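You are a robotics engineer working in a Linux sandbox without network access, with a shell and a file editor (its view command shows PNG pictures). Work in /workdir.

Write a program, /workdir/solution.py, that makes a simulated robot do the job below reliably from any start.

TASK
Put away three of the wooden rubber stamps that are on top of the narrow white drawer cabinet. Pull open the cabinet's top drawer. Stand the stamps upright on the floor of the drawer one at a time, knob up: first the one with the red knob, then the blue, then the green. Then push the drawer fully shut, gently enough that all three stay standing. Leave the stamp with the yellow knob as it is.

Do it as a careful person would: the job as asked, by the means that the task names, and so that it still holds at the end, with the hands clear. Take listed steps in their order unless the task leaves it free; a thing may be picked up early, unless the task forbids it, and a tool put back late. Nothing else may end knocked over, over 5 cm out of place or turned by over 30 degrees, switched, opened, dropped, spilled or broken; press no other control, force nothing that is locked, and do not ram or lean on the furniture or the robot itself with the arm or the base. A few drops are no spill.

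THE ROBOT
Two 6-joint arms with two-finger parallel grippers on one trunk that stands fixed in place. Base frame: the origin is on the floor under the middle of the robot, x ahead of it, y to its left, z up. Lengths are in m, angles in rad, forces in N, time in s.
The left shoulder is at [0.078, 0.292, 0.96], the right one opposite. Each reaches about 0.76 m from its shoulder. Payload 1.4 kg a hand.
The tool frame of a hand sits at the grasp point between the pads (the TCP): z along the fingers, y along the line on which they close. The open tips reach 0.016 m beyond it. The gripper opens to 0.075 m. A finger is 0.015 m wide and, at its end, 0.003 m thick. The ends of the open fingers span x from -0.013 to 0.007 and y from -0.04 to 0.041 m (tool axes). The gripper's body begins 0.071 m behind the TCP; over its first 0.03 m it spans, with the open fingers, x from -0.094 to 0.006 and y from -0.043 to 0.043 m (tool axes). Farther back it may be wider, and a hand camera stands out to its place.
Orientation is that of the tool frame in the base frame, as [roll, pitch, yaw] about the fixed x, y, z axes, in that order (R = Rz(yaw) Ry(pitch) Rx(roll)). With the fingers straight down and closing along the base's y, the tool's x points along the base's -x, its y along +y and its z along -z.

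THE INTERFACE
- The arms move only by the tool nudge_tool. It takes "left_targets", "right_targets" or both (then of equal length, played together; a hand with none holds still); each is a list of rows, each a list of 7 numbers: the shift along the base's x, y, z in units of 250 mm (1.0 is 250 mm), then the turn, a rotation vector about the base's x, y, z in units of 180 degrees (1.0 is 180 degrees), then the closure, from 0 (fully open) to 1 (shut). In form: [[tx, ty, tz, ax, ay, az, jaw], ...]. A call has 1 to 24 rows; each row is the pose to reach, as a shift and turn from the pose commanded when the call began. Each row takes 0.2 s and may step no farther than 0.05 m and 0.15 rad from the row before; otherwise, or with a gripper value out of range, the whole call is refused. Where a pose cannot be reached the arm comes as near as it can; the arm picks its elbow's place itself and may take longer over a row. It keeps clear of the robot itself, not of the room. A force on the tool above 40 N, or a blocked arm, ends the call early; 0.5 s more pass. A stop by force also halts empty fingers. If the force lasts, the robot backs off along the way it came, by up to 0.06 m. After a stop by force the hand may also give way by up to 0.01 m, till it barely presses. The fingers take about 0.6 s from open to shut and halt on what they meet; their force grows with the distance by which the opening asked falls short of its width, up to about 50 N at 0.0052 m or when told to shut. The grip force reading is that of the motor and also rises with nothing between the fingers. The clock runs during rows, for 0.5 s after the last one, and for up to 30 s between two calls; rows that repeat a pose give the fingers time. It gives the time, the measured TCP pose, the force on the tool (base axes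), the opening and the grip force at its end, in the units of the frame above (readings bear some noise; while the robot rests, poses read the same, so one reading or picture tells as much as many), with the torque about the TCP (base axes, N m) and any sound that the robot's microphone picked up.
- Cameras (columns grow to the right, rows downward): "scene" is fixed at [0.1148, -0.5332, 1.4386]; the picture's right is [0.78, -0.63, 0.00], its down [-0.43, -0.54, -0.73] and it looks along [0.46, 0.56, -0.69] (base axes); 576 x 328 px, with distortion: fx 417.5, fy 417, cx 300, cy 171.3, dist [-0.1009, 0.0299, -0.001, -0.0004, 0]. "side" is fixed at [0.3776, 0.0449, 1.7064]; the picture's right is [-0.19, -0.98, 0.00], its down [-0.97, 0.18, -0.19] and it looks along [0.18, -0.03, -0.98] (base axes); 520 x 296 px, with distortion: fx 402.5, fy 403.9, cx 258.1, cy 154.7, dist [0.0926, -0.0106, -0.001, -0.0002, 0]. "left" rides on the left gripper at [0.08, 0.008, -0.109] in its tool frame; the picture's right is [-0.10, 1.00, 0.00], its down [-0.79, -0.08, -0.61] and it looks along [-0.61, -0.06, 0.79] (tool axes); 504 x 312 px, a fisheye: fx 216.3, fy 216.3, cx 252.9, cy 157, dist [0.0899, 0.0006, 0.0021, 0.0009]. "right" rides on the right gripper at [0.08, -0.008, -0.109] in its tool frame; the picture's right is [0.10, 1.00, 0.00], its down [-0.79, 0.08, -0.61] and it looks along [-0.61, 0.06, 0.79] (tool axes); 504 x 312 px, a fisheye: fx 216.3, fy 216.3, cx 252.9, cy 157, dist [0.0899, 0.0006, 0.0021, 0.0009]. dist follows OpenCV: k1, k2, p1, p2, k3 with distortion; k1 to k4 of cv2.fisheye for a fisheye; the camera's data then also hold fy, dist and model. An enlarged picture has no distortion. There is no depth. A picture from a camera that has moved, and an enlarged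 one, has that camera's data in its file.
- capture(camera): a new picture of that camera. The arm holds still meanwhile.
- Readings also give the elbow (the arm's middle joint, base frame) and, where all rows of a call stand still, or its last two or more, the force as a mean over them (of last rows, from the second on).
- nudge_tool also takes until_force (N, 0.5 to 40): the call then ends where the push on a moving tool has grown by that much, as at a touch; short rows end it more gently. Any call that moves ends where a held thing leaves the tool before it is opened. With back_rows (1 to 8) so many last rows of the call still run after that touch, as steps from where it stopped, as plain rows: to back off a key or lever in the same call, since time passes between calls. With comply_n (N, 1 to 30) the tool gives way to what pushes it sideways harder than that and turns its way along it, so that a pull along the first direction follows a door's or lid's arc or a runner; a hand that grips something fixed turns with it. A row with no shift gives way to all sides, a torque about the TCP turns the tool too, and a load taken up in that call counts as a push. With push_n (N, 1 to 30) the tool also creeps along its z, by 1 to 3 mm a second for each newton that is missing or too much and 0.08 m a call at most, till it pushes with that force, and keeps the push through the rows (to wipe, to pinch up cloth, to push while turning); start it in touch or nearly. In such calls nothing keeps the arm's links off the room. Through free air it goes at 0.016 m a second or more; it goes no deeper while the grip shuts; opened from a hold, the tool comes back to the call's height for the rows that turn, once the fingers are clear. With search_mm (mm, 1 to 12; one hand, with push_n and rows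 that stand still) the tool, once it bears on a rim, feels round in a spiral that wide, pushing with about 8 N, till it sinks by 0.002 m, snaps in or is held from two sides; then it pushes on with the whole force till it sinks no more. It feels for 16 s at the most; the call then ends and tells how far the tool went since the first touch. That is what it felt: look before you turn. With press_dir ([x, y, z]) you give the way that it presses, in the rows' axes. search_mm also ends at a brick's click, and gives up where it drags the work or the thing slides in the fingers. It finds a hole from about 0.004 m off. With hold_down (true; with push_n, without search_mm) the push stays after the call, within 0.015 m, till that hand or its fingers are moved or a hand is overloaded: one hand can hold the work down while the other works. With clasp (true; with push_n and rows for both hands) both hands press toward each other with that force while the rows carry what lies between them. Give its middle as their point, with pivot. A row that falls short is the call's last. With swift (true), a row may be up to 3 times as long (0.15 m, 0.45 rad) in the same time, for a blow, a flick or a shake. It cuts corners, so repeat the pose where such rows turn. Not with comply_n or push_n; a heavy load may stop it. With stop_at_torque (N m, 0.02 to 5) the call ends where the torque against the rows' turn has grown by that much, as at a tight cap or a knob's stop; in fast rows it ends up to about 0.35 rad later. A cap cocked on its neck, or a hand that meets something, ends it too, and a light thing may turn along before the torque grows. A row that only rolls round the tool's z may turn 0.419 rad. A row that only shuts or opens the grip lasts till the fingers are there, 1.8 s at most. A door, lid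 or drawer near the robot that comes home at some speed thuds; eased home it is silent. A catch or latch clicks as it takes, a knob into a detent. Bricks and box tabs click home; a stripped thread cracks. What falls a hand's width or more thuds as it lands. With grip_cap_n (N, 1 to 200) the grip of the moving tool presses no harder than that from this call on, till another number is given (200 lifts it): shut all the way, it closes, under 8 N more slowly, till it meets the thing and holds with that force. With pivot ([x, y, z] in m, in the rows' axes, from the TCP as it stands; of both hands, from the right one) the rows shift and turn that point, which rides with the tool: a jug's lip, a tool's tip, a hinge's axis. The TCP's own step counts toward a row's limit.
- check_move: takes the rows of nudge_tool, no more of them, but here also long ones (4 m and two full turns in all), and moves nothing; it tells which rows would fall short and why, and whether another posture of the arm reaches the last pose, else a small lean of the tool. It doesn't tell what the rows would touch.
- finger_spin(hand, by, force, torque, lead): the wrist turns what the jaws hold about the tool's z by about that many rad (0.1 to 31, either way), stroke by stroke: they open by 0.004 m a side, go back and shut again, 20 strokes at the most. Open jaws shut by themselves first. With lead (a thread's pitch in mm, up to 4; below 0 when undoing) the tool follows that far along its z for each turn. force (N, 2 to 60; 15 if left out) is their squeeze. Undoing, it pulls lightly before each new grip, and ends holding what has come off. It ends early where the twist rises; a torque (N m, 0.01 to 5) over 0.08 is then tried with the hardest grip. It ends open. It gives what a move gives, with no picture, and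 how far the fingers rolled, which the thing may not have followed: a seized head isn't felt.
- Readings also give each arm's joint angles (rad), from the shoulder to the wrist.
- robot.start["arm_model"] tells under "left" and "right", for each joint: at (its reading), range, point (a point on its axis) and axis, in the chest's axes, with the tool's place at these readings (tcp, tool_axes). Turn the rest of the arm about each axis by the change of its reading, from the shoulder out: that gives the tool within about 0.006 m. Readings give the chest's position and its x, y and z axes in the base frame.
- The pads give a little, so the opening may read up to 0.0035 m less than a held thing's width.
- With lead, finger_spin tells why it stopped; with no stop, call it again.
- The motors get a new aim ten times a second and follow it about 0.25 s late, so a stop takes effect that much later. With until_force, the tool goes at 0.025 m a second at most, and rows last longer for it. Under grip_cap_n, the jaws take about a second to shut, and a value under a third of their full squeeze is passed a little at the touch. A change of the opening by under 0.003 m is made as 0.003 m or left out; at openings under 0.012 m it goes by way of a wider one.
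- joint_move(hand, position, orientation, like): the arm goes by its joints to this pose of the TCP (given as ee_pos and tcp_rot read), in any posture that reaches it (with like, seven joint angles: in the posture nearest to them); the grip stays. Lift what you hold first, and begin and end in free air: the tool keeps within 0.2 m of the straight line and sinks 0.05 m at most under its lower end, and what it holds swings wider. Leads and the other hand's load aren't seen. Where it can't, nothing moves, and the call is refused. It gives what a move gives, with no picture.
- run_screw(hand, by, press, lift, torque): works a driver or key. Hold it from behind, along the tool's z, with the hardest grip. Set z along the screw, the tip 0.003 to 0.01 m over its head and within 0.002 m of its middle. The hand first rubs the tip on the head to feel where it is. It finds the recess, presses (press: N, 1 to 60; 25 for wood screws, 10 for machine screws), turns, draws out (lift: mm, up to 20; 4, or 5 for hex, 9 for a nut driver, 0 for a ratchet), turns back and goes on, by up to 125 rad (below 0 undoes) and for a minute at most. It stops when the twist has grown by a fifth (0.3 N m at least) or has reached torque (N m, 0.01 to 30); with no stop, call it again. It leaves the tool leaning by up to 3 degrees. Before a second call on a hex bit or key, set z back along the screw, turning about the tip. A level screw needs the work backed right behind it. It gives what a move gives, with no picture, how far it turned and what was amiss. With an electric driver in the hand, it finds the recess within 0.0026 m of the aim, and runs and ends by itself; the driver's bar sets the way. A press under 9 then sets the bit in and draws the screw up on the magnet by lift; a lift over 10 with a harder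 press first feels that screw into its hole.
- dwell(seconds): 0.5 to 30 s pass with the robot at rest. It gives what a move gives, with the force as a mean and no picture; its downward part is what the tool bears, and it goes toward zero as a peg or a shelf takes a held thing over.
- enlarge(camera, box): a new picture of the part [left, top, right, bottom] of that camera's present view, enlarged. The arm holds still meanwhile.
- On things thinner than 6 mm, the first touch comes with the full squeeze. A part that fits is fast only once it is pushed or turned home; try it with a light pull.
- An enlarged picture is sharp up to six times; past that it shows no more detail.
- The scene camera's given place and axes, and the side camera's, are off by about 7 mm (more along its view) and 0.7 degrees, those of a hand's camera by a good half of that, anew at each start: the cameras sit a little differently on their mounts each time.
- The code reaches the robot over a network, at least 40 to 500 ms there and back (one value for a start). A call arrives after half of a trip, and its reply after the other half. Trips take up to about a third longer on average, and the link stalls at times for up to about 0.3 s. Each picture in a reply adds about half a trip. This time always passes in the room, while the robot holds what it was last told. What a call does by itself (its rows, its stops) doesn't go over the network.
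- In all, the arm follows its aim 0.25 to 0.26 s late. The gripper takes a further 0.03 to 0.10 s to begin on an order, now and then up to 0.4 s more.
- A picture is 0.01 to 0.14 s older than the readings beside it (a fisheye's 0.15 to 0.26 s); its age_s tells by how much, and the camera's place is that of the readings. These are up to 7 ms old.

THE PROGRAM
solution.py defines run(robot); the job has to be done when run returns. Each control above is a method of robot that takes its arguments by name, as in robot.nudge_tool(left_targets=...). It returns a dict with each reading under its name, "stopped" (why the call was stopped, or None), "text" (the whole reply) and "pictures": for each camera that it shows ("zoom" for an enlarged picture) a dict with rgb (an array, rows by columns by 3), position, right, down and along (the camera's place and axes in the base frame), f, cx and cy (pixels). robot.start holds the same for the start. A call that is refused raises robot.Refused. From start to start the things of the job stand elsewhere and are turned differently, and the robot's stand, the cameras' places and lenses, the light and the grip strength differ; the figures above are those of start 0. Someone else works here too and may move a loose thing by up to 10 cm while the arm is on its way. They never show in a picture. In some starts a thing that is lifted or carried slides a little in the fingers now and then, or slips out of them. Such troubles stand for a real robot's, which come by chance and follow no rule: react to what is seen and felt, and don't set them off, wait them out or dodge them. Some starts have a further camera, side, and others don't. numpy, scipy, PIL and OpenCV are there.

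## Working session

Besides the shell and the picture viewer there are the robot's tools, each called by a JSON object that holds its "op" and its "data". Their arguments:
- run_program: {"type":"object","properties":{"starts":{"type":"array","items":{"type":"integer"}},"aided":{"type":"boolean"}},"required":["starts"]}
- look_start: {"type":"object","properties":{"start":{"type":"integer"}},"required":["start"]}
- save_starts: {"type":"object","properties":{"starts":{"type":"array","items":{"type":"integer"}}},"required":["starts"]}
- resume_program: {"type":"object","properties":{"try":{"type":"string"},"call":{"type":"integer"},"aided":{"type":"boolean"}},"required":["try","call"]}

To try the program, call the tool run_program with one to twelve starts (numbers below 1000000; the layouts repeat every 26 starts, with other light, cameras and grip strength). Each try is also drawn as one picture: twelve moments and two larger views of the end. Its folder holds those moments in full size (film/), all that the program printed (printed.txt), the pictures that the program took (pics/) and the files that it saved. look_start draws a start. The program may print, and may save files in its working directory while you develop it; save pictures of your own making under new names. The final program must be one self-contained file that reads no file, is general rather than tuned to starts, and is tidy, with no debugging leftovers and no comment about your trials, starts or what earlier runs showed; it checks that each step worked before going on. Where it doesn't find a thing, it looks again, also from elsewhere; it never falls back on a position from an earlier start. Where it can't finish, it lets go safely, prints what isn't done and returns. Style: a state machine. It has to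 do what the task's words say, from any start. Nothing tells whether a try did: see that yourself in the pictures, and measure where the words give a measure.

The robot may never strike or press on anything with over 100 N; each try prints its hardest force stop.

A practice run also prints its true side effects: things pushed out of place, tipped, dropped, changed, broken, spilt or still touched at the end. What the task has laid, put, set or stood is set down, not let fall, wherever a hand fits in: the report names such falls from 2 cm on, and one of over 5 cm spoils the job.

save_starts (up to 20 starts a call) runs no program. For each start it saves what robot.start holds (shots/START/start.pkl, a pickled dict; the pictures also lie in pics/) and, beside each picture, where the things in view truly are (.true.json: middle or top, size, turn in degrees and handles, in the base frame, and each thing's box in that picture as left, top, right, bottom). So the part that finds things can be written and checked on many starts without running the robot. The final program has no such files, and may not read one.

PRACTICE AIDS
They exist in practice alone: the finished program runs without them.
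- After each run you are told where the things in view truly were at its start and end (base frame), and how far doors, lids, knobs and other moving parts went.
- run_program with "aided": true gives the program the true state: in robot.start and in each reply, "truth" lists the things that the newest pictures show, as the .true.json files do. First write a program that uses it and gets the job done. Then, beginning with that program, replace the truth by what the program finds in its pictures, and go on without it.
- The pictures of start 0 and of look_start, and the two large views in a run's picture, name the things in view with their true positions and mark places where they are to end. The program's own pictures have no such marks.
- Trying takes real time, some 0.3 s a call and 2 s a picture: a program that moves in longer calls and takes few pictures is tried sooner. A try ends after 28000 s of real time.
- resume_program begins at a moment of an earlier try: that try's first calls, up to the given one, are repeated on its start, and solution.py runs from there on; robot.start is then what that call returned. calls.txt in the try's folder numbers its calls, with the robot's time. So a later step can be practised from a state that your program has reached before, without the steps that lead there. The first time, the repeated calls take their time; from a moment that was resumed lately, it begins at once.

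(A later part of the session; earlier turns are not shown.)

```bash
cd /workdir; cat > summ.py <<'E'
import json,glob,pickle,sys
import numpy as np
for s in range(40):
    th={}
    for f in glob.glob(f'shots/{s}/pics/*.true.json'):
        for t in json.load(open(f))['things']:
            th.setdefault(t['name'],t)
    d=pickle.load(open(f'shots/{s}/start.pkl','rb'))
    dr=th.get('top drawer')
    print(s,list(d['pictures']),'dr',dr['centre'],dr['handles'],dr['axis'],dr['shut_open'],dr['now'], 'chest',d['chest position'],d['chest axes'][0])
    print('     ',[(n[:5],t['centre'],t['yaw'],t['size']) for n,t in th.items() if 'stamp' in n])
    print('     ',d['left_ee_pos'],d['right_ee_pos'],d['pictures']['scene']['position'], d['pictures'].get('side',{}).get('position'))
E
python3 summ.py
```

```text
0 ['scene', 'right', 'left', 'side'] dr [0.765, -0.02, 0.537] [[0.607, -0.02, 0.552]] [-1.0, 0.0, 0.0] [0.0, 0.315] 0.0 chest [0.0, -0.0001, 0.9601] [1.0, -0.0002, 0.0]
      [('thank', [0.733, 0.088, 0.648], -155.0, [0.046, 0.024, 0.056]), ('for y', [0.681, -0.015, 0.648], 4.0, [0.046, 0.024, 0.056]), ('hello', [0.701, -0.087, 0.648], -146.0, [0.046, 0.024, 0.056])]
      [0.3693, 0.1432, 0.9003] [0.3634, -0.1438, 0.8817] [ 0.1148 -0.5332  1.4386] [0.3776 0.0449 1.7064]
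1 ['scene', 'right', 'left', 'side'] dr [0.665, 0.08, 0.537] [[0.507, 0.08, 0.552]] [-1.0, 0.0, 0.0] [0.0, 0.315] 0.0 chest [0.0, -0.0, 0.9601] [1.0, 0.0, 0.0]
      [('thank', [0.584, 0.161, 0.648], 114.0, [0.046, 0.024, 0.056]), ('for y', [0.603, 0.081, 0.648], 163.0, [0.046, 0.024, 0.056]), ('hello', [0.618, -0.013, 0.648], -8.0, [0.046, 0.024, 0.056])]
      [0.4061, 0.2832, 0.8777] [0.3776, -0.114, 0.8993] [0.5226 0.7322 1.4607] [ 0.1308 -0.115   1.6422]
2 ['scene', 'right', 'left', 'side'] dr [0.665, 0.03, 0.537] [[0.507, 0.03, 0.552]] [-1.0, 0.0, 0.0] [0.0, 0.315] 0.0 chest [0.0001, 0.0001, 0.96] [1.0, -0.0002, 0.0]
      [('thank', [0.581, 0.091, 0.648], -142.0, [0.046, 0.024, 0.056]), ('for y', [0.569, -0.009, 0.648], 28.0, [0.046, 0.024, 0.056]), ('hello', [0.609, -0.077, 0.648], 85.0, [0.046, 0.024, 0.056]), ('congr', [0.695, 0.03, 0.648], -90.0, [0.046, 0.024, 0.056])]
      [0.368, 0.1429, 0.8555] [0.356, -0.1725, 0.8975] [ 0.4849 -0.6021  1.5099] [ 0.0591 -0.1498  1.9949]
3 ['scene', 'right', 'left', 'side'] dr [0.715, 0.03, 0.537] [[0.557, 0.03, 0.552]] [-1.0, 0.0, 0.0] [0.0, 0.315] 0.0 chest [-0.0001, -0.0, 0.9602] [1.0, -0.0002, 0.0]
      [('thank', [0.665, 0.15, 0.648], 24.0, [0.046, 0.024, 0.056]), ('for y', [0.652, -0.01, 0.648], -135.0, [0.046, 0.024, 0.056]), ('hello', [0.652, -0.089, 0.648], -34.0, [0.046, 0.024, 0.056])]
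      [0.3105, 0.1266, 0.951] [0.3189, -0.0973, 0.9413] [-0.0391  0.5987  1.3255] [0.8043 0.0354 1.6636]
4 ['scene', 'right', 'left', 'side'] dr [0.715, 0.03, 0.537] [[0.557, 0.03, 0.552]] [-1.0, 0.0, 0.0] [0.0, 0.315] 0.0 chest [-0.0, -0.0001, 0.96] [1.0, -0.0002, 0.0]
      [('thank', [0.656, 0.137, 0.648], 17.0, [0.046, 0.024, 0.056]), ('for y', [0.637, 0.048, 0.648], -126.0, [0.046, 0.024, 0.056]), ('hello', [0.633, -0.09, 0.648], -163.0, [0.046, 0.024, 0.056])]
      [0.3579, 0.1696, 0.861] [0.3238, -0.0804, 0.8995] [ 0.1451 -0.5333  1.4544] [0.2787 0.0784 1.6912]
5 ['scene', 'right', 'left', 'side'] dr [0.665, 0.03, 0.537] [[0.507, 0.03, 0.552]] [-1.0, 0.0, 0.0] [0.0, 0.315] 0.0 chest [0.0001, -0.0001, 0.9601] [1.0, -0.0002, 0.0]
      [('thank', [0.574, 0.141, 0.648], 92.0, [0.046, 0.024, 0.056]), ('for y', [0.619, 0.088, 0.648], 108.0, [0.046, 0.024, 0.056]), ('hello', [0.585, -0.017, 0.648], 28.0, [0.046, 0.024, 0.056])]
      [0.3542, 0.1756, 0.9283] [0.3677, -0.1367, 0.8919] [ 0.4984 -0.5461  1.528 ] [0.1895 0.0644 1.6793]
6 ['scene', 'right', 'left', 'side'] dr [0.715, 0.08, 0.537] [[0.557, 0.08, 0.552]] [-1.0, 0.0, 0.0] [0.0, 0.315] 0.0 chest [-0.0001, -0.0, 0.9602] [1.0, -0.0002, 0.0]
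      [('thank', [0.679, 0.166, 0.648], -47.0, [0.046, 0.024, 0.056]), ('for y', [0.616, 0.135, 0.648], -83.0, [0.046, 0.024, 0.056]), ('hello', [0.65, -0.03, 0.648], -9.0, [0.046, 0.024, 0.056])]
      [0.3467, 0.1885, 0.9262] [0.3282, -0.0543, 0.8705] [0.1279 0.5897 1.4694] [ 0.2748 -0.042   1.681 ]
7 ['scene', 'right', 'left', 'side'] dr [0.715, 0.08, 0.537] [[0.557, 0.08, 0.552]] [-1.0, 0.0, 0.0] [0.0, 0.315] 0.0 chest [0.0001, 0.0001, 0.9601] [1.0, -0.0002, 0.0]
      [('thank', [0.685, 0.112, 0.648], 6.0, [0.046, 0.024, 0.056]), ('for y', [0.621, 0.049, 0.648], 13.0, [0.046, 0.024, 0.056]), ('hello', [0.638, -0.038, 0.648], 58.0, [0.046, 0.024, 0.056])]
      [0.3379, 0.2068, 0.8777] [0.318, -0.0954, 0.9617] [ 0.1477 -0.5122  1.4447] [0.1862 0.1966 1.6519]
8 ['scene', 'right', 'left', 'side'] dr [0.715, 0.08, 0.537] [[0.557, 0.08, 0.552]] [-1.0, 0.0, 0.0] [0.0, 0.315] 0.0 chest [0.0, 0.0001, 0.9601] [1.0, 0.0, 0.0]
      [('thank', [0.665, 0.193, 0.648], 175.0, [0.046, 0.024, 0.056]), ('for y', [0.617, 0.136, 0.648], 58.0, [0.046, 0.024, 0.056]), ('hello', [0.638, 0.002, 0.648], -101.0, [0.046, 0.024, 0.056])]
      [0.4023, 0.2922, 0.9217] [0.2697, -0.0423, 0.9445] [0.8491 0.8263 1.3103] [0.0782 0.1132 2.0052]
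9 ['scene', 'right', 'left', 'side'] dr [0.715, 0.03, 0.537] [[0.557, 0.03, 0.552]] [-1.0, 0.0, 0.0] [0.0, 0.315] 0.0 chest [0.0002, -0.0, 0.96] [1.0, -0.0002, 0.0]
      [('thank', [0.63, 0.08, 0.648], 76.0, [0.046, 0.024, 0.056]), ('for y', [0.676, -0.028, 0.648], 61.0, [0.046, 0.024, 0.056]), ('hello', [0.641, -0.098, 0.648], 12.0, [0.046, 0.024, 0.056])]
      [0.3431, 0.1971, 0.9341] [0.3148, -0.1095, 0.9576] [ 0.805  -0.6049  1.402 ] [0.1667 0.083  1.6611]
10 ['scene', 'right', 'left', 'side'] dr [0.665, 0.03, 0.537] [[0.507, 0.03, 0.552]] [-1.0, 0.0, 0.0] [0.0, 0.315] 0.0 chest [0.0, 0.0, 0.96] [1.0, -0.0002, 0.0]
      [('thank', [0.611, 0.093, 0.648], 95.0, [0.046, 0.024, 0.056]), ('for y', [0.644, 0.02, 0.648], -76.0, [0.046, 0.024, 0.056]), ('hello', [0.596, -0.066, 0.648], -165.0, [0.046, 0.024, 0.056])]
      [0.4216, 0.2188, 0.8621] [0.3698, -0.1343, 0.9332] [0.6127 0.7379 1.4026] [0.3406 0.0446 1.7125]
11 ['scene', 'right', 'left', 'side'] dr [0.715, 0.03, 0.537] [[0.557, 0.03, 0.552]] [-1.0, 0.0, 0.0] [0.0, 0.315] 0.0 chest [-0.0, 0.0001, 0.96] [1.0, -0.0002, 0.0]
      [('thank', [0.696, 0.106, 0.648], -126.0, [0.046, 0.024, 0.056]), ('for y', [0.661, 0.037, 0.648], 53.0, [0.046, 0.024, 0.056]), ('hello', [0.691, -0.034, 0.648], -45.0, [0.046, 0.024, 0.056])]
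      [0.4334, 0.2468, 0.8793] [0.4143, -0.1875, 0.8903] [ 0.5241 -0.6163  1.469 ] [0.1793 0.0566 1.6634]
12 ['scene', 'right', 'left', 'side'] dr [0.715, 0.08, 0.537] [[0.557, 0.08, 0.552]] [-1.0, 0.0, 0.0] [0.0, 0.315] 0.0 chest [-0.0, 0.0, 0.96] [1.0, -0.0002, 0.0]
      [('thank', [0.682, 0.162, 0.648], -76.0, [0.046, 0.024, 0.056]), ('for y', [0.639, 0.044, 0.648], -53.0, [0.046, 0.024, 0.056]), ('hello', [0.678, -0.031, 0.648], -175.0, [0.046, 0.024, 0.056])]
      [0.3459, 0.1929, 0.9467] [0.373, -0.1278, 0.8683] [0.1888 0.6017 1.4615] [ 0.1915 -0.0284  1.6581]
13 ['scene', 'right', 'left', 'side'] dr [0.665, 0.08, 0.537] [[0.507, 0.08, 0.552]] [-1.0, 0.0, 0.0] [0.0, 0.315] 0.0 chest [0.0, -0.0001, 0.9599] [1.0, -0.0002, 0.0]
      [('thank', [0.601, 0.15, 0.648], -116.0, [0.046, 0.024, 0.056]), ('for y', [0.59, 0.005, 0.648], 43.0, [0.046, 0.024, 0.056]), ('hello', [0.645, -0.02, 0.648], -90.0, [0.046, 0.024, 0.056])]
      [0.3421, 0.1947, 0.8742] [0.3687, -0.1398, 0.9018] [0.2037 0.6375 1.4489] [0.2654 0.0552 1.6906]
14 ['scene', 'right', 'left', 'side'] dr [0.715, 0.08, 0.537] [[0.557, 0.08, 0.552]] [-1.0, 0.0, 0.0] [0.0, 0.315] 0.0 chest [-0.0001, 0.0003, 0.9602] [1.0, -0.0002, 0.0]
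      [('thank', [0.634, 0.166, 0.648], 135.0, [0.046, 0.024, 0.056]), ('for y', [0.639, 0.092, 0.648], -151.0, [0.046, 0.024, 0.056]), ('hello', [0.688, 0.03, 0.648], -49.0, [0.046, 0.024, 0.056])]
      [0.3969, 0.2903, 0.9007] [0.3202, -0.0893, 0.9137] [0.3248 0.8099 1.3905] [0.2886 0.1588 1.6953]
15 ['scene', 'right', 'left', 'side'] dr [0.665, 0.03, 0.537] [[0.507, 0.03, 0.552]] [-1.0, 0.0, 0.0] [0.0, 0.315] 0.0 chest [-0.0002, 0.0002, 0.9601] [1.0, -0.0002, 0.0]
      [('thank', [0.585, 0.113, 0.648], 80.0, [0.046, 0.024, 0.056]), ('for y', [0.599, 0.05, 0.648], 42.0, [0.046, 0.024, 0.056]), ('hello', [0.641, -0.089, 0.648], -170.0, [0.046, 0.024, 0.056])]
      [0.3442, 0.1942, 0.865] [0.3693, -0.1396, 0.9104] [0.3604 0.6776 1.457 ] [0.6642 0.0791 1.6869]
16 ['scene', 'right', 'left', 'side'] dr [0.715, 0.08, 0.537] [[0.557, 0.08, 0.552]] [-1.0, 0.0, 0.0] [0.0, 0.315] 0.0 chest [-0.0, -0.0, 0.9601] [1.0, -0.0002, 0.0]
      [('thank', [0.618, 0.204, 0.648], 0.0, [0.046, 0.024, 0.056]), ('for y', [0.617, 0.06, 0.648], 169.0, [0.046, 0.024, 0.056]), ('hello', [0.643, -0.046, 0.648], 17.0, [0.046, 0.024, 0.056])]
      [0.3993, 0.2568, 0.9134] [0.3244, -0.0738, 0.9212] [0.2991 0.1311 1.6962] [ 0.8015 -0.125   2.0119]
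17 ['scene', 'right', 'left', 'side'] dr [0.665, 0.03, 0.537] [[0.507, 0.03, 0.552]] [-1.0, 0.0, 0.0] [0.0, 0.315] 0.0 chest [-0.0, -0.0002, 0.9601] [1.0, -0.0002, 0.0]
      [('thank', [0.573, 0.078, 0.648], 105.0, [0.046, 0.024, 0.056]), ('for y', [0.623, -0.014, 0.648], 70.0, [0.046, 0.024, 0.056]), ('hello', [0.64, -0.081, 0.648], 138.0, [0.046, 0.024, 0.056]), ('congr', [0.706, 0.03, 0.648], -90.0, [0.046, 0.024, 0.056])]
      [0.3435, 0.1994, 0.9247] [0.3782, -0.1119, 0.8661] [0.4077 0.7071 1.4563] [0.0783 0.1654 1.6398]
18 ['scene', 'right', 'left', 'side'] dr [0.715, 0.03, 0.537] [[0.557, 0.03, 0.552]] [-1.0, 0.0, 0.0] [0.0, 0.315] 0.0 chest [0.0001, -0.0001, 0.9599] [1.0, -0.0002, 0.0]
      [('thank', [0.692, 0.089, 0.648], 91.0, [0.046, 0.024, 0.056]), ('for y', [0.653, 0.003, 0.648], -38.0, [0.046, 0.024, 0.056]), ('hello', [0.673, -0.09, 0.648], 2.0, [0.046, 0.024, 0.056])]
      [0.359, 0.1672, 0.8686] [0.4003, -0.1319, 0.8888] [0.2706 0.6637 1.4311] [ 0.4287 -0.0484  1.709 ]
19 ['scene', 'right', 'left', 'side'] dr [0.715, 0.03, 0.537] [[0.557, 0.03, 0.552]] [-1.0, 0.0, 0.0] [0.0, 0.315] 0.0 chest [0.0, -0.0, 0.96] [1.0, -0.0002, 0.0]
      [('thank', [0.64, 0.069, 0.648], -156.0, [0.046, 0.024, 0.056]), ('for y', [0.66, 0.004, 0.648], -30.0, [0.046, 0.024, 0.056]), ('hello', [0.669, -0.086, 0.648], 74.0, [0.046, 0.024, 0.056])]
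      [0.3445, 0.194, 0.9145] [0.3586, -0.1626, 0.9359] [0.7925 0.4854 1.5354] [0.3908 0.0506 1.707 ]
20 ['scene', 'right', 'left', 'side'] dr [0.715, 0.03, 0.537] [[0.557, 0.03, 0.552]] [-1.0, 0.0, 0.0] [0.0, 0.315] 0.0 chest [-0.0, -0.0002, 0.96] [1.0, -0.0002, 0.0]
      [('thank', [0.621, 0.1, 0.648], 112.0, [0.046, 0.024, 0.056]), ('for y', [0.639, 0.024, 0.648], 173.0, [0.046, 0.024, 0.056]), ('hello', [0.665, -0.061, 0.648], -116.0, [0.046, 0.024, 0.056])]
      [0.3468, 0.1915, 0.9525] [0.3157, -0.1039, 0.9408] [ 0.1186 -0.6085  1.3627] [0.8057 0.0276 1.6665]
21 ['scene', 'right', 'left', 'side'] dr [0.765, 0.03, 0.537] [[0.607, 0.03, 0.552]] [-1.0, 0.0, 0.0] [0.0, 0.315] 0.0 chest [0.0, -0.0001, 0.9598] [1.0, -0.0002, 0.0]
      [('thank', [0.684, 0.102, 0.648], -144.0, [0.046, 0.024, 0.056]), ('for y', [0.706, 0.043, 0.648], -146.0, [0.046, 0.024, 0.056]), ('hello', [0.67, -0.05, 0.648], -112.0, [0.046, 0.024, 0.056])]
      [0.3663, 0.1474, 0.9338] [0.3203, -0.0887, 0.9454] [0.2015 0.7114 1.3417] [ 0.7914 -0.1087  1.6723]
22 ['scene', 'right', 'left', 'side'] dr [0.665, 0.03, 0.537] [[0.507, 0.03, 0.552]] [-1.0, 0.0, 0.0] [0.0, 0.315] 0.0 chest [0.0, 0.0, 0.96] [1.0, -0.0002, 0.0]
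      [('thank', [0.628, 0.098, 0.648], -111.0, [0.046, 0.024, 0.056]), ('for y', [0.583, -0.001, 0.648], 96.0, [0.046, 0.024, 0.056]), ('hello', [0.58, -0.083, 0.648], -160.0, [0.046, 0.024, 0.056])]
      [0.3437, 0.1966, 0.9479] [0.3744, -0.1255, 0.9299] [ 0.4149 -0.573   1.5036] [0.3525 0.1485 1.7052]
23 ['scene', 'right', 'left', 'side'] dr [0.715, 0.08, 0.537] [[0.557, 0.08, 0.552]] [-1.0, 0.0, 0.0] [0.0, 0.315] 0.0 chest [0.0001, -0.0002, 0.9601] [1.0, -0.0002, 0.0]
      [('thank', [0.69, 0.139, 0.648], 19.0, [0.046, 0.024, 0.056]), ('for y', [0.634, 0.065, 0.648], 79.0, [0.046, 0.024, 0.056]), ('hello', [0.655, -0.025, 0.648], -134.0, [0.046, 0.024, 0.056])]
      [0.3456, 0.1925, 0.9489] [0.3221, -0.0822, 0.9329] [0.2305 0.676  1.4379] [ 0.1284 -0.0638  2.004 ]
24 ['scene', 'right', 'left', 'side'] dr [0.665, 0.03, 0.537] [[0.507, 0.03, 0.552]] [-1.0, 0.0, 0.0] [0.0, 0.315] 0.0 chest [0.0, -0.0, 0.9601] [1.0, 0.0, 0.0]
      [('thank', [0.573, 0.127, 0.648], -132.0, [0.046, 0.024, 0.056]), ('for y', [0.613, 0.043, 0.648], -37.0, [0.046, 0.024, 0.056]), ('hello', [0.624, -0.09, 0.648], -98.0, [0.046, 0.024, 0.056]), ('congr', [0.688, 0.03, 0.648], -90.0, [0.046, 0.024, 0.056])]
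      [0.3898, 0.2068, 0.8783] [0.3782, -0.1085, 0.8988] [ 0.7151 -0.4971  1.5058] [0.0563 0.086  1.6385]
25 ['scene', 'right', 'left', 'side'] dr [0.715, 0.03, 0.537] [[0.557, 0.03, 0.552]] [-1.0, 0.0, 0.0] [0.0, 0.315] 0.0 chest [-0.0001, -0.0, 0.9599] [1.0, -0.0002, 0.0]
      [('thank', [0.629, 0.113, 0.648], 55.0, [0.046, 0.024, 0.056]), ('for y', [0.686, 0.08, 0.648], -80.0, [0.046, 0.024, 0.056]), ('hello', [0.69, -0.055, 0.648], -42.0, [0.046, 0.024, 0.056])]
      [0.391, 0.2499, 0.9117] [0.3719, -0.1349, 0.8576] [-0.0261  1.1879  1.9434] [ 0.1879 -0.0269  1.6691]
26 ['scene', 'right', 'left', 'side'] dr [0.765, -0.02, 0.537] [[0.607, -0.02, 0.552]] [-1.0, 0.0, 0.0] [0.0, 0.315] 0.0 chest [-0.0, -0.0001, 0.96] [1.0, -0.0002, 0.0]
      [('thank', [0.733, 0.088, 0.648], -155.0, [0.046, 0.024, 0.056]), ('for y', [0.681, -0.015, 0.648], 4.0, [0.046, 0.024, 0.056]), ('hello', [0.701, -0.087, 0.648], -146.0, [0.046, 0.024, 0.056])]
      [0.3207, 0.0966, 0.929] [0.3616, -0.1484, 0.9127] [-0.0466 -0.6408  1.7503] [ 0.2639 -0.1181  1.6703]
27 ['scene', 'right', 'left', 'side'] dr [0.665, 0.08, 0.537] [[0.507, 0.08, 0.552]] [-1.0, 0.0, 0.0] [0.0, 0.315] 0.0 chest [0.0, -0.0003, 0.96] [1.0, 0.0, 0.0]
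      [('thank', [0.584, 0.161, 0.648], 114.0, [0.046, 0.024, 0.056]), ('for y', [0.603, 0.081, 0.648], 163.0, [0.046, 0.024, 0.056]), ('hello', [0.618, -0.013, 0.648], -8.0, [0.046, 0.024, 0.056])]
      [0.3497, 0.1837, 0.9616] [0.2681, -0.0493, 0.9622] [0.2559 0.6931 1.4579] [0.3417 0.0071 1.7051]
28 ['scene', 'right', 'left', 'side'] dr [0.665, 0.03, 0.537] [[0.507, 0.03, 0.552]] [-1.0, 0.0, 0.0] [0.0, 0.315] 0.0 chest [-0.0001, -0.0, 0.96] [1.0, -0.0002, 0.0]
      [('thank', [0.581, 0.091, 0.648], -142.0, [0.046, 0.024, 0.056]), ('for y', [0.569, -0.009, 0.648], 28.0, [0.046, 0.024, 0.056]), ('hello', [0.609, -0.077, 0.648], 85.0, [0.046, 0.024, 0.056]), ('congr', [0.695, 0.03, 0.648], -90.0, [0.046, 0.024, 0.056])]
      [0.3683, 0.1418, 0.9051] [0.3169, -0.1033, 0.9604] [0.673  0.7564 1.3259] [0.2008 0.0541 1.6821]
29 ['scene', 'right', 'left', 'side'] dr [0.715, 0.03, 0.537] [[0.557, 0.03, 0.552]] [-1.0, 0.0, 0.0] [0.0, 0.315] 0.0 chest [0.0001, 0.0001, 0.9599] [1.0, 0.0, 0.0]
      [('thank', [0.665, 0.15, 0.648], 24.0, [0.046, 0.024, 0.056]), ('for y', [0.652, -0.01, 0.648], -135.0, [0.046, 0.024, 0.056]), ('hello', [0.652, -0.089, 0.648], -34.0, [0.046, 0.024, 0.056]), ('congr', [0.755, 0.03, 0.648], -90.0, [0.046, 0.024, 0.056])]
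      [0.4114, 0.1697, 0.87] [0.3785, -0.1119, 0.8987] [0.4029 0.6121 1.5133] [ 0.5984 -0.045   1.7063]
30 ['scene', 'right', 'left', 'side'] dr [0.715, 0.03, 0.537] [[0.557, 0.03, 0.552]] [-1.0, 0.0, 0.0] [0.0, 0.315] 0.0 chest [0.0002, -0.0001, 0.9599] [1.0, -0.0002, 0.0]
      [('thank', [0.656, 0.137, 0.648], 17.0, [0.046, 0.024, 0.056]), ('for y', [0.637, 0.048, 0.648], -126.0, [0.046, 0.024, 0.056]), ('hello', [0.633, -0.09, 0.648], -163.0, [0.046, 0.024, 0.056])]
      [0.3947, 0.1771, 0.9156] [0.3601, -0.1647, 0.891] [ 0.8639 -0.5205  1.4661] [0.6779 0.0163 1.693 ]
31 ['scene', 'right', 'left', 'side'] dr [0.665, 0.03, 0.537] [[0.507, 0.03, 0.552]] [-1.0, 0.0, 0.0] [0.0, 0.315] 0.0 chest [0.0002, -0.0001, 0.9601] [1.0, -0.0002, 0.0]
      [('thank', [0.574, 0.141, 0.648], 92.0, [0.046, 0.024, 0.056]), ('for y', [0.619, 0.088, 0.648], 108.0, [0.046, 0.024, 0.056]), ('hello', [0.585, -0.017, 0.648], 28.0, [0.046, 0.024, 0.056])]
      [0.3837, 0.2372, 0.8804] [0.3193, -0.0963, 0.9201] [ 0.2395 -0.5672  1.4584] [0.1766 0.0205 1.6873]
32 ['scene', 'right', 'left', 'side'] dr [0.715, 0.08, 0.537] [[0.557, 0.08, 0.552]] [-1.0, 0.0, 0.0] [0.0, 0.315] 0.0 chest [0.0, 0.0002, 0.9601] [1.0, -0.0002, 0.0]
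      [('thank', [0.679, 0.166, 0.648], -47.0, [0.046, 0.024, 0.056]), ('for y', [0.616, 0.135, 0.648], -83.0, [0.046, 0.024, 0.056]), ('hello', [0.65, -0.03, 0.648], -9.0, [0.046, 0.024, 0.056])]
      [0.3389, 0.2464, 0.93] [0.3244, -0.0813, 0.9152] [0.3455 0.7    1.478 ] [0.1844 0.0976 1.6646]
33 ['scene', 'right', 'left', 'side'] dr [0.715, 0.08, 0.537] [[0.557, 0.08, 0.552]] [-1.0, 0.0, 0.0] [0.0, 0.315] 0.0 chest [0.0001, -0.0001, 0.96] [1.0, -0.0002, 0.0]
      [('thank', [0.685, 0.112, 0.648], 6.0, [0.046, 0.024, 0.056]), ('for y', [0.621, 0.049, 0.648], 13.0, [0.046, 0.024, 0.056]), ('hello', [0.638, -0.038, 0.648], 58.0, [0.046, 0.024, 0.056]), ('congr', [0.754, 0.08, 0.648], -90.0, [0.046, 0.024, 0.056])]
      [0.4148, 0.2104, 0.8655] [0.3151, -0.105, 0.9413] [ 0.8717 -0.3514  1.5344] [0.2066 0.1019 1.667 ]
34 ['scene', 'right', 'left', 'side'] dr [0.715, 0.08, 0.537] [[0.557, 0.08, 0.552]] [-1.0, 0.0, 0.0] [0.0, 0.315] 0.0 chest [0.0, 0.0, 0.9601] [1.0, -0.0002, 0.0]
      [('thank', [0.665, 0.193, 0.648], 174.0, [0.046, 0.024, 0.056]), ('for y', [0.617, 0.136, 0.648], 58.0, [0.046, 0.024, 0.056]), ('hello', [0.638, 0.002, 0.648], -101.0, [0.046, 0.024, 0.056])]
      [0.3442, 0.2552, 0.8714] [0.3298, -0.052, 0.8657] [0.1316 0.7902 1.3159] [0.1087 0.1568 1.635 ]
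35 ['scene', 'right', 'left', 'side'] dr [0.715, 0.03, 0.537] [[0.557, 0.03, 0.552]] [-1.0, 0.0, 0.0] [0.0, 0.315] 0.0 chest [-0.0, -0.0002, 0.9601] [1.0, -0.0002, 0.0]
      [('thank', [0.63, 0.08, 0.648], 76.0, [0.046, 0.024, 0.056]), ('for y', [0.676, -0.028, 0.648], 61.0, [0.046, 0.024, 0.056]), ('hello', [0.641, -0.098, 0.648], 12.0, [0.046, 0.024, 0.056])]
      [0.374, 0.1269, 0.8821] [0.3761, -0.1201, 0.8865] [0.1628 0.5862 1.4417] [0.7396 0.0326 1.6782]
36 ['scene', 'right', 'left', 'side'] dr [0.665, 0.03, 0.537] [[0.507, 0.03, 0.552]] [-1.0, 0.0, 0.0] [0.0, 0.315] 0.0 chest [-0.0, 0.0002, 0.96] [1.0, -0.0002, 0.0]
      [('thank', [0.611, 0.093, 0.648], 95.0, [0.046, 0.024, 0.056]), ('for y', [0.644, 0.02, 0.648], -76.0, [0.046, 0.024, 0.056]), ('hello', [0.596, -0.066, 0.648], -165.0, [0.046, 0.024, 0.056])]
      [0.34, 0.1959, 0.8762] [0.3714, -0.1303, 0.9216] [0.8171 0.6313 1.4094] [0.1689 0.0905 1.6748]
37 ['scene', 'right', 'left', 'side'] dr [0.715, 0.03, 0.537] [[0.557, 0.03, 0.552]] [-1.0, 0.0, 0.0] [0.0, 0.315] 0.0 chest [-0.0, 0.0001, 0.96] [1.0, -0.0002, 0.0]
      [('thank', [0.696, 0.106, 0.648], -126.0, [0.046, 0.024, 0.056]), ('for y', [0.661, 0.037, 0.648], 53.0, [0.046, 0.024, 0.056]), ('hello', [0.691, -0.034, 0.648], -45.0, [0.046, 0.024, 0.056]), ('congr', [0.763, 0.03, 0.648], -90.0, [0.046, 0.024, 0.056])]
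      [0.3673, 0.1457, 0.8938] [0.4222, -0.1603, 0.8593] [0.7987 0.7167 1.3047] [ 0.1542 -0.1658  1.6349]
38 ['scene', 'right', 'left', 'side'] dr [0.715, 0.08, 0.537] [[0.557, 0.08, 0.552]] [-1.0, 0.0, 0.0] [0.0, 0.315] 0.0 chest [-0.0, 0.0, 0.9601] [1.0, 0.0, 0.0]
      [('thank', [0.682, 0.162, 0.648], -76.0, [0.046, 0.024, 0.056]), ('for y', [0.639, 0.044, 0.648], -53.0, [0.046, 0.024, 0.056]), ('hello', [0.678, -0.031, 0.648], -175.0, [0.046, 0.024, 0.056])]
      [0.3698, 0.2113, 0.9584] [0.3813, -0.0986, 0.8674] [0.2927 1.0311 1.608 ] [0.101  0.0663 1.6285]
39 ['scene', 'right', 'left', 'side'] dr [0.665, 0.08, 0.537] [[0.507, 0.08, 0.552]] [-1.0, 0.0, 0.0] [0.0, 0.315] 0.0 chest [0.0001, 0.0001, 0.9599] [1.0, -0.0002, 0.0]
      [('thank', [0.601, 0.15, 0.648], -116.0, [0.046, 0.024, 0.056]), ('for y', [0.59, 0.005, 0.648], 43.0, [0.046, 0.024, 0.056]), ('hello', [0.645, -0.02, 0.648], -90.0, [0.046, 0.024, 0.056])]
      [0.3552, 0.1711, 0.9006] [0.312, -0.119, 0.9555] [0.0238 0.8354 1.694 ] [ 0.0768 -0.0761  1.6297]
```

```bash
cd /workdir; mkdir -p v; cat > mont.py <<'E'
import pickle,sys,numpy as np,cv2
cam=sys.argv[1]; ss=eval(sys.argv[2]); out=sys.argv[3]
ims=[]
for s in ss:
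    d=pickle.load(open(f'shots/{s}/start.pkl','rb'))
    im=d['pictures'][cam]['rgb'][:,:,::-1].copy()
    im=cv2.resize(im,(560,320))
    cv2.putText(im,str(s),(5,20),0,0.7,(0,255,255),2)
    ims.append(im)
while len(ims)%3: ims.append(ims[0]*0)
cv2.imwrite(out,np.vstack([np.hstack(ims[i:i+3]) for i in range(0,len(ims),3)]))
E
python3 mont.py scene "range(12)" v/m1.png; python3 mont.py side "range(12)" v/m2.png;python3 mont.py right "range(12)" v/m3.png
```

```text
(no output)
```

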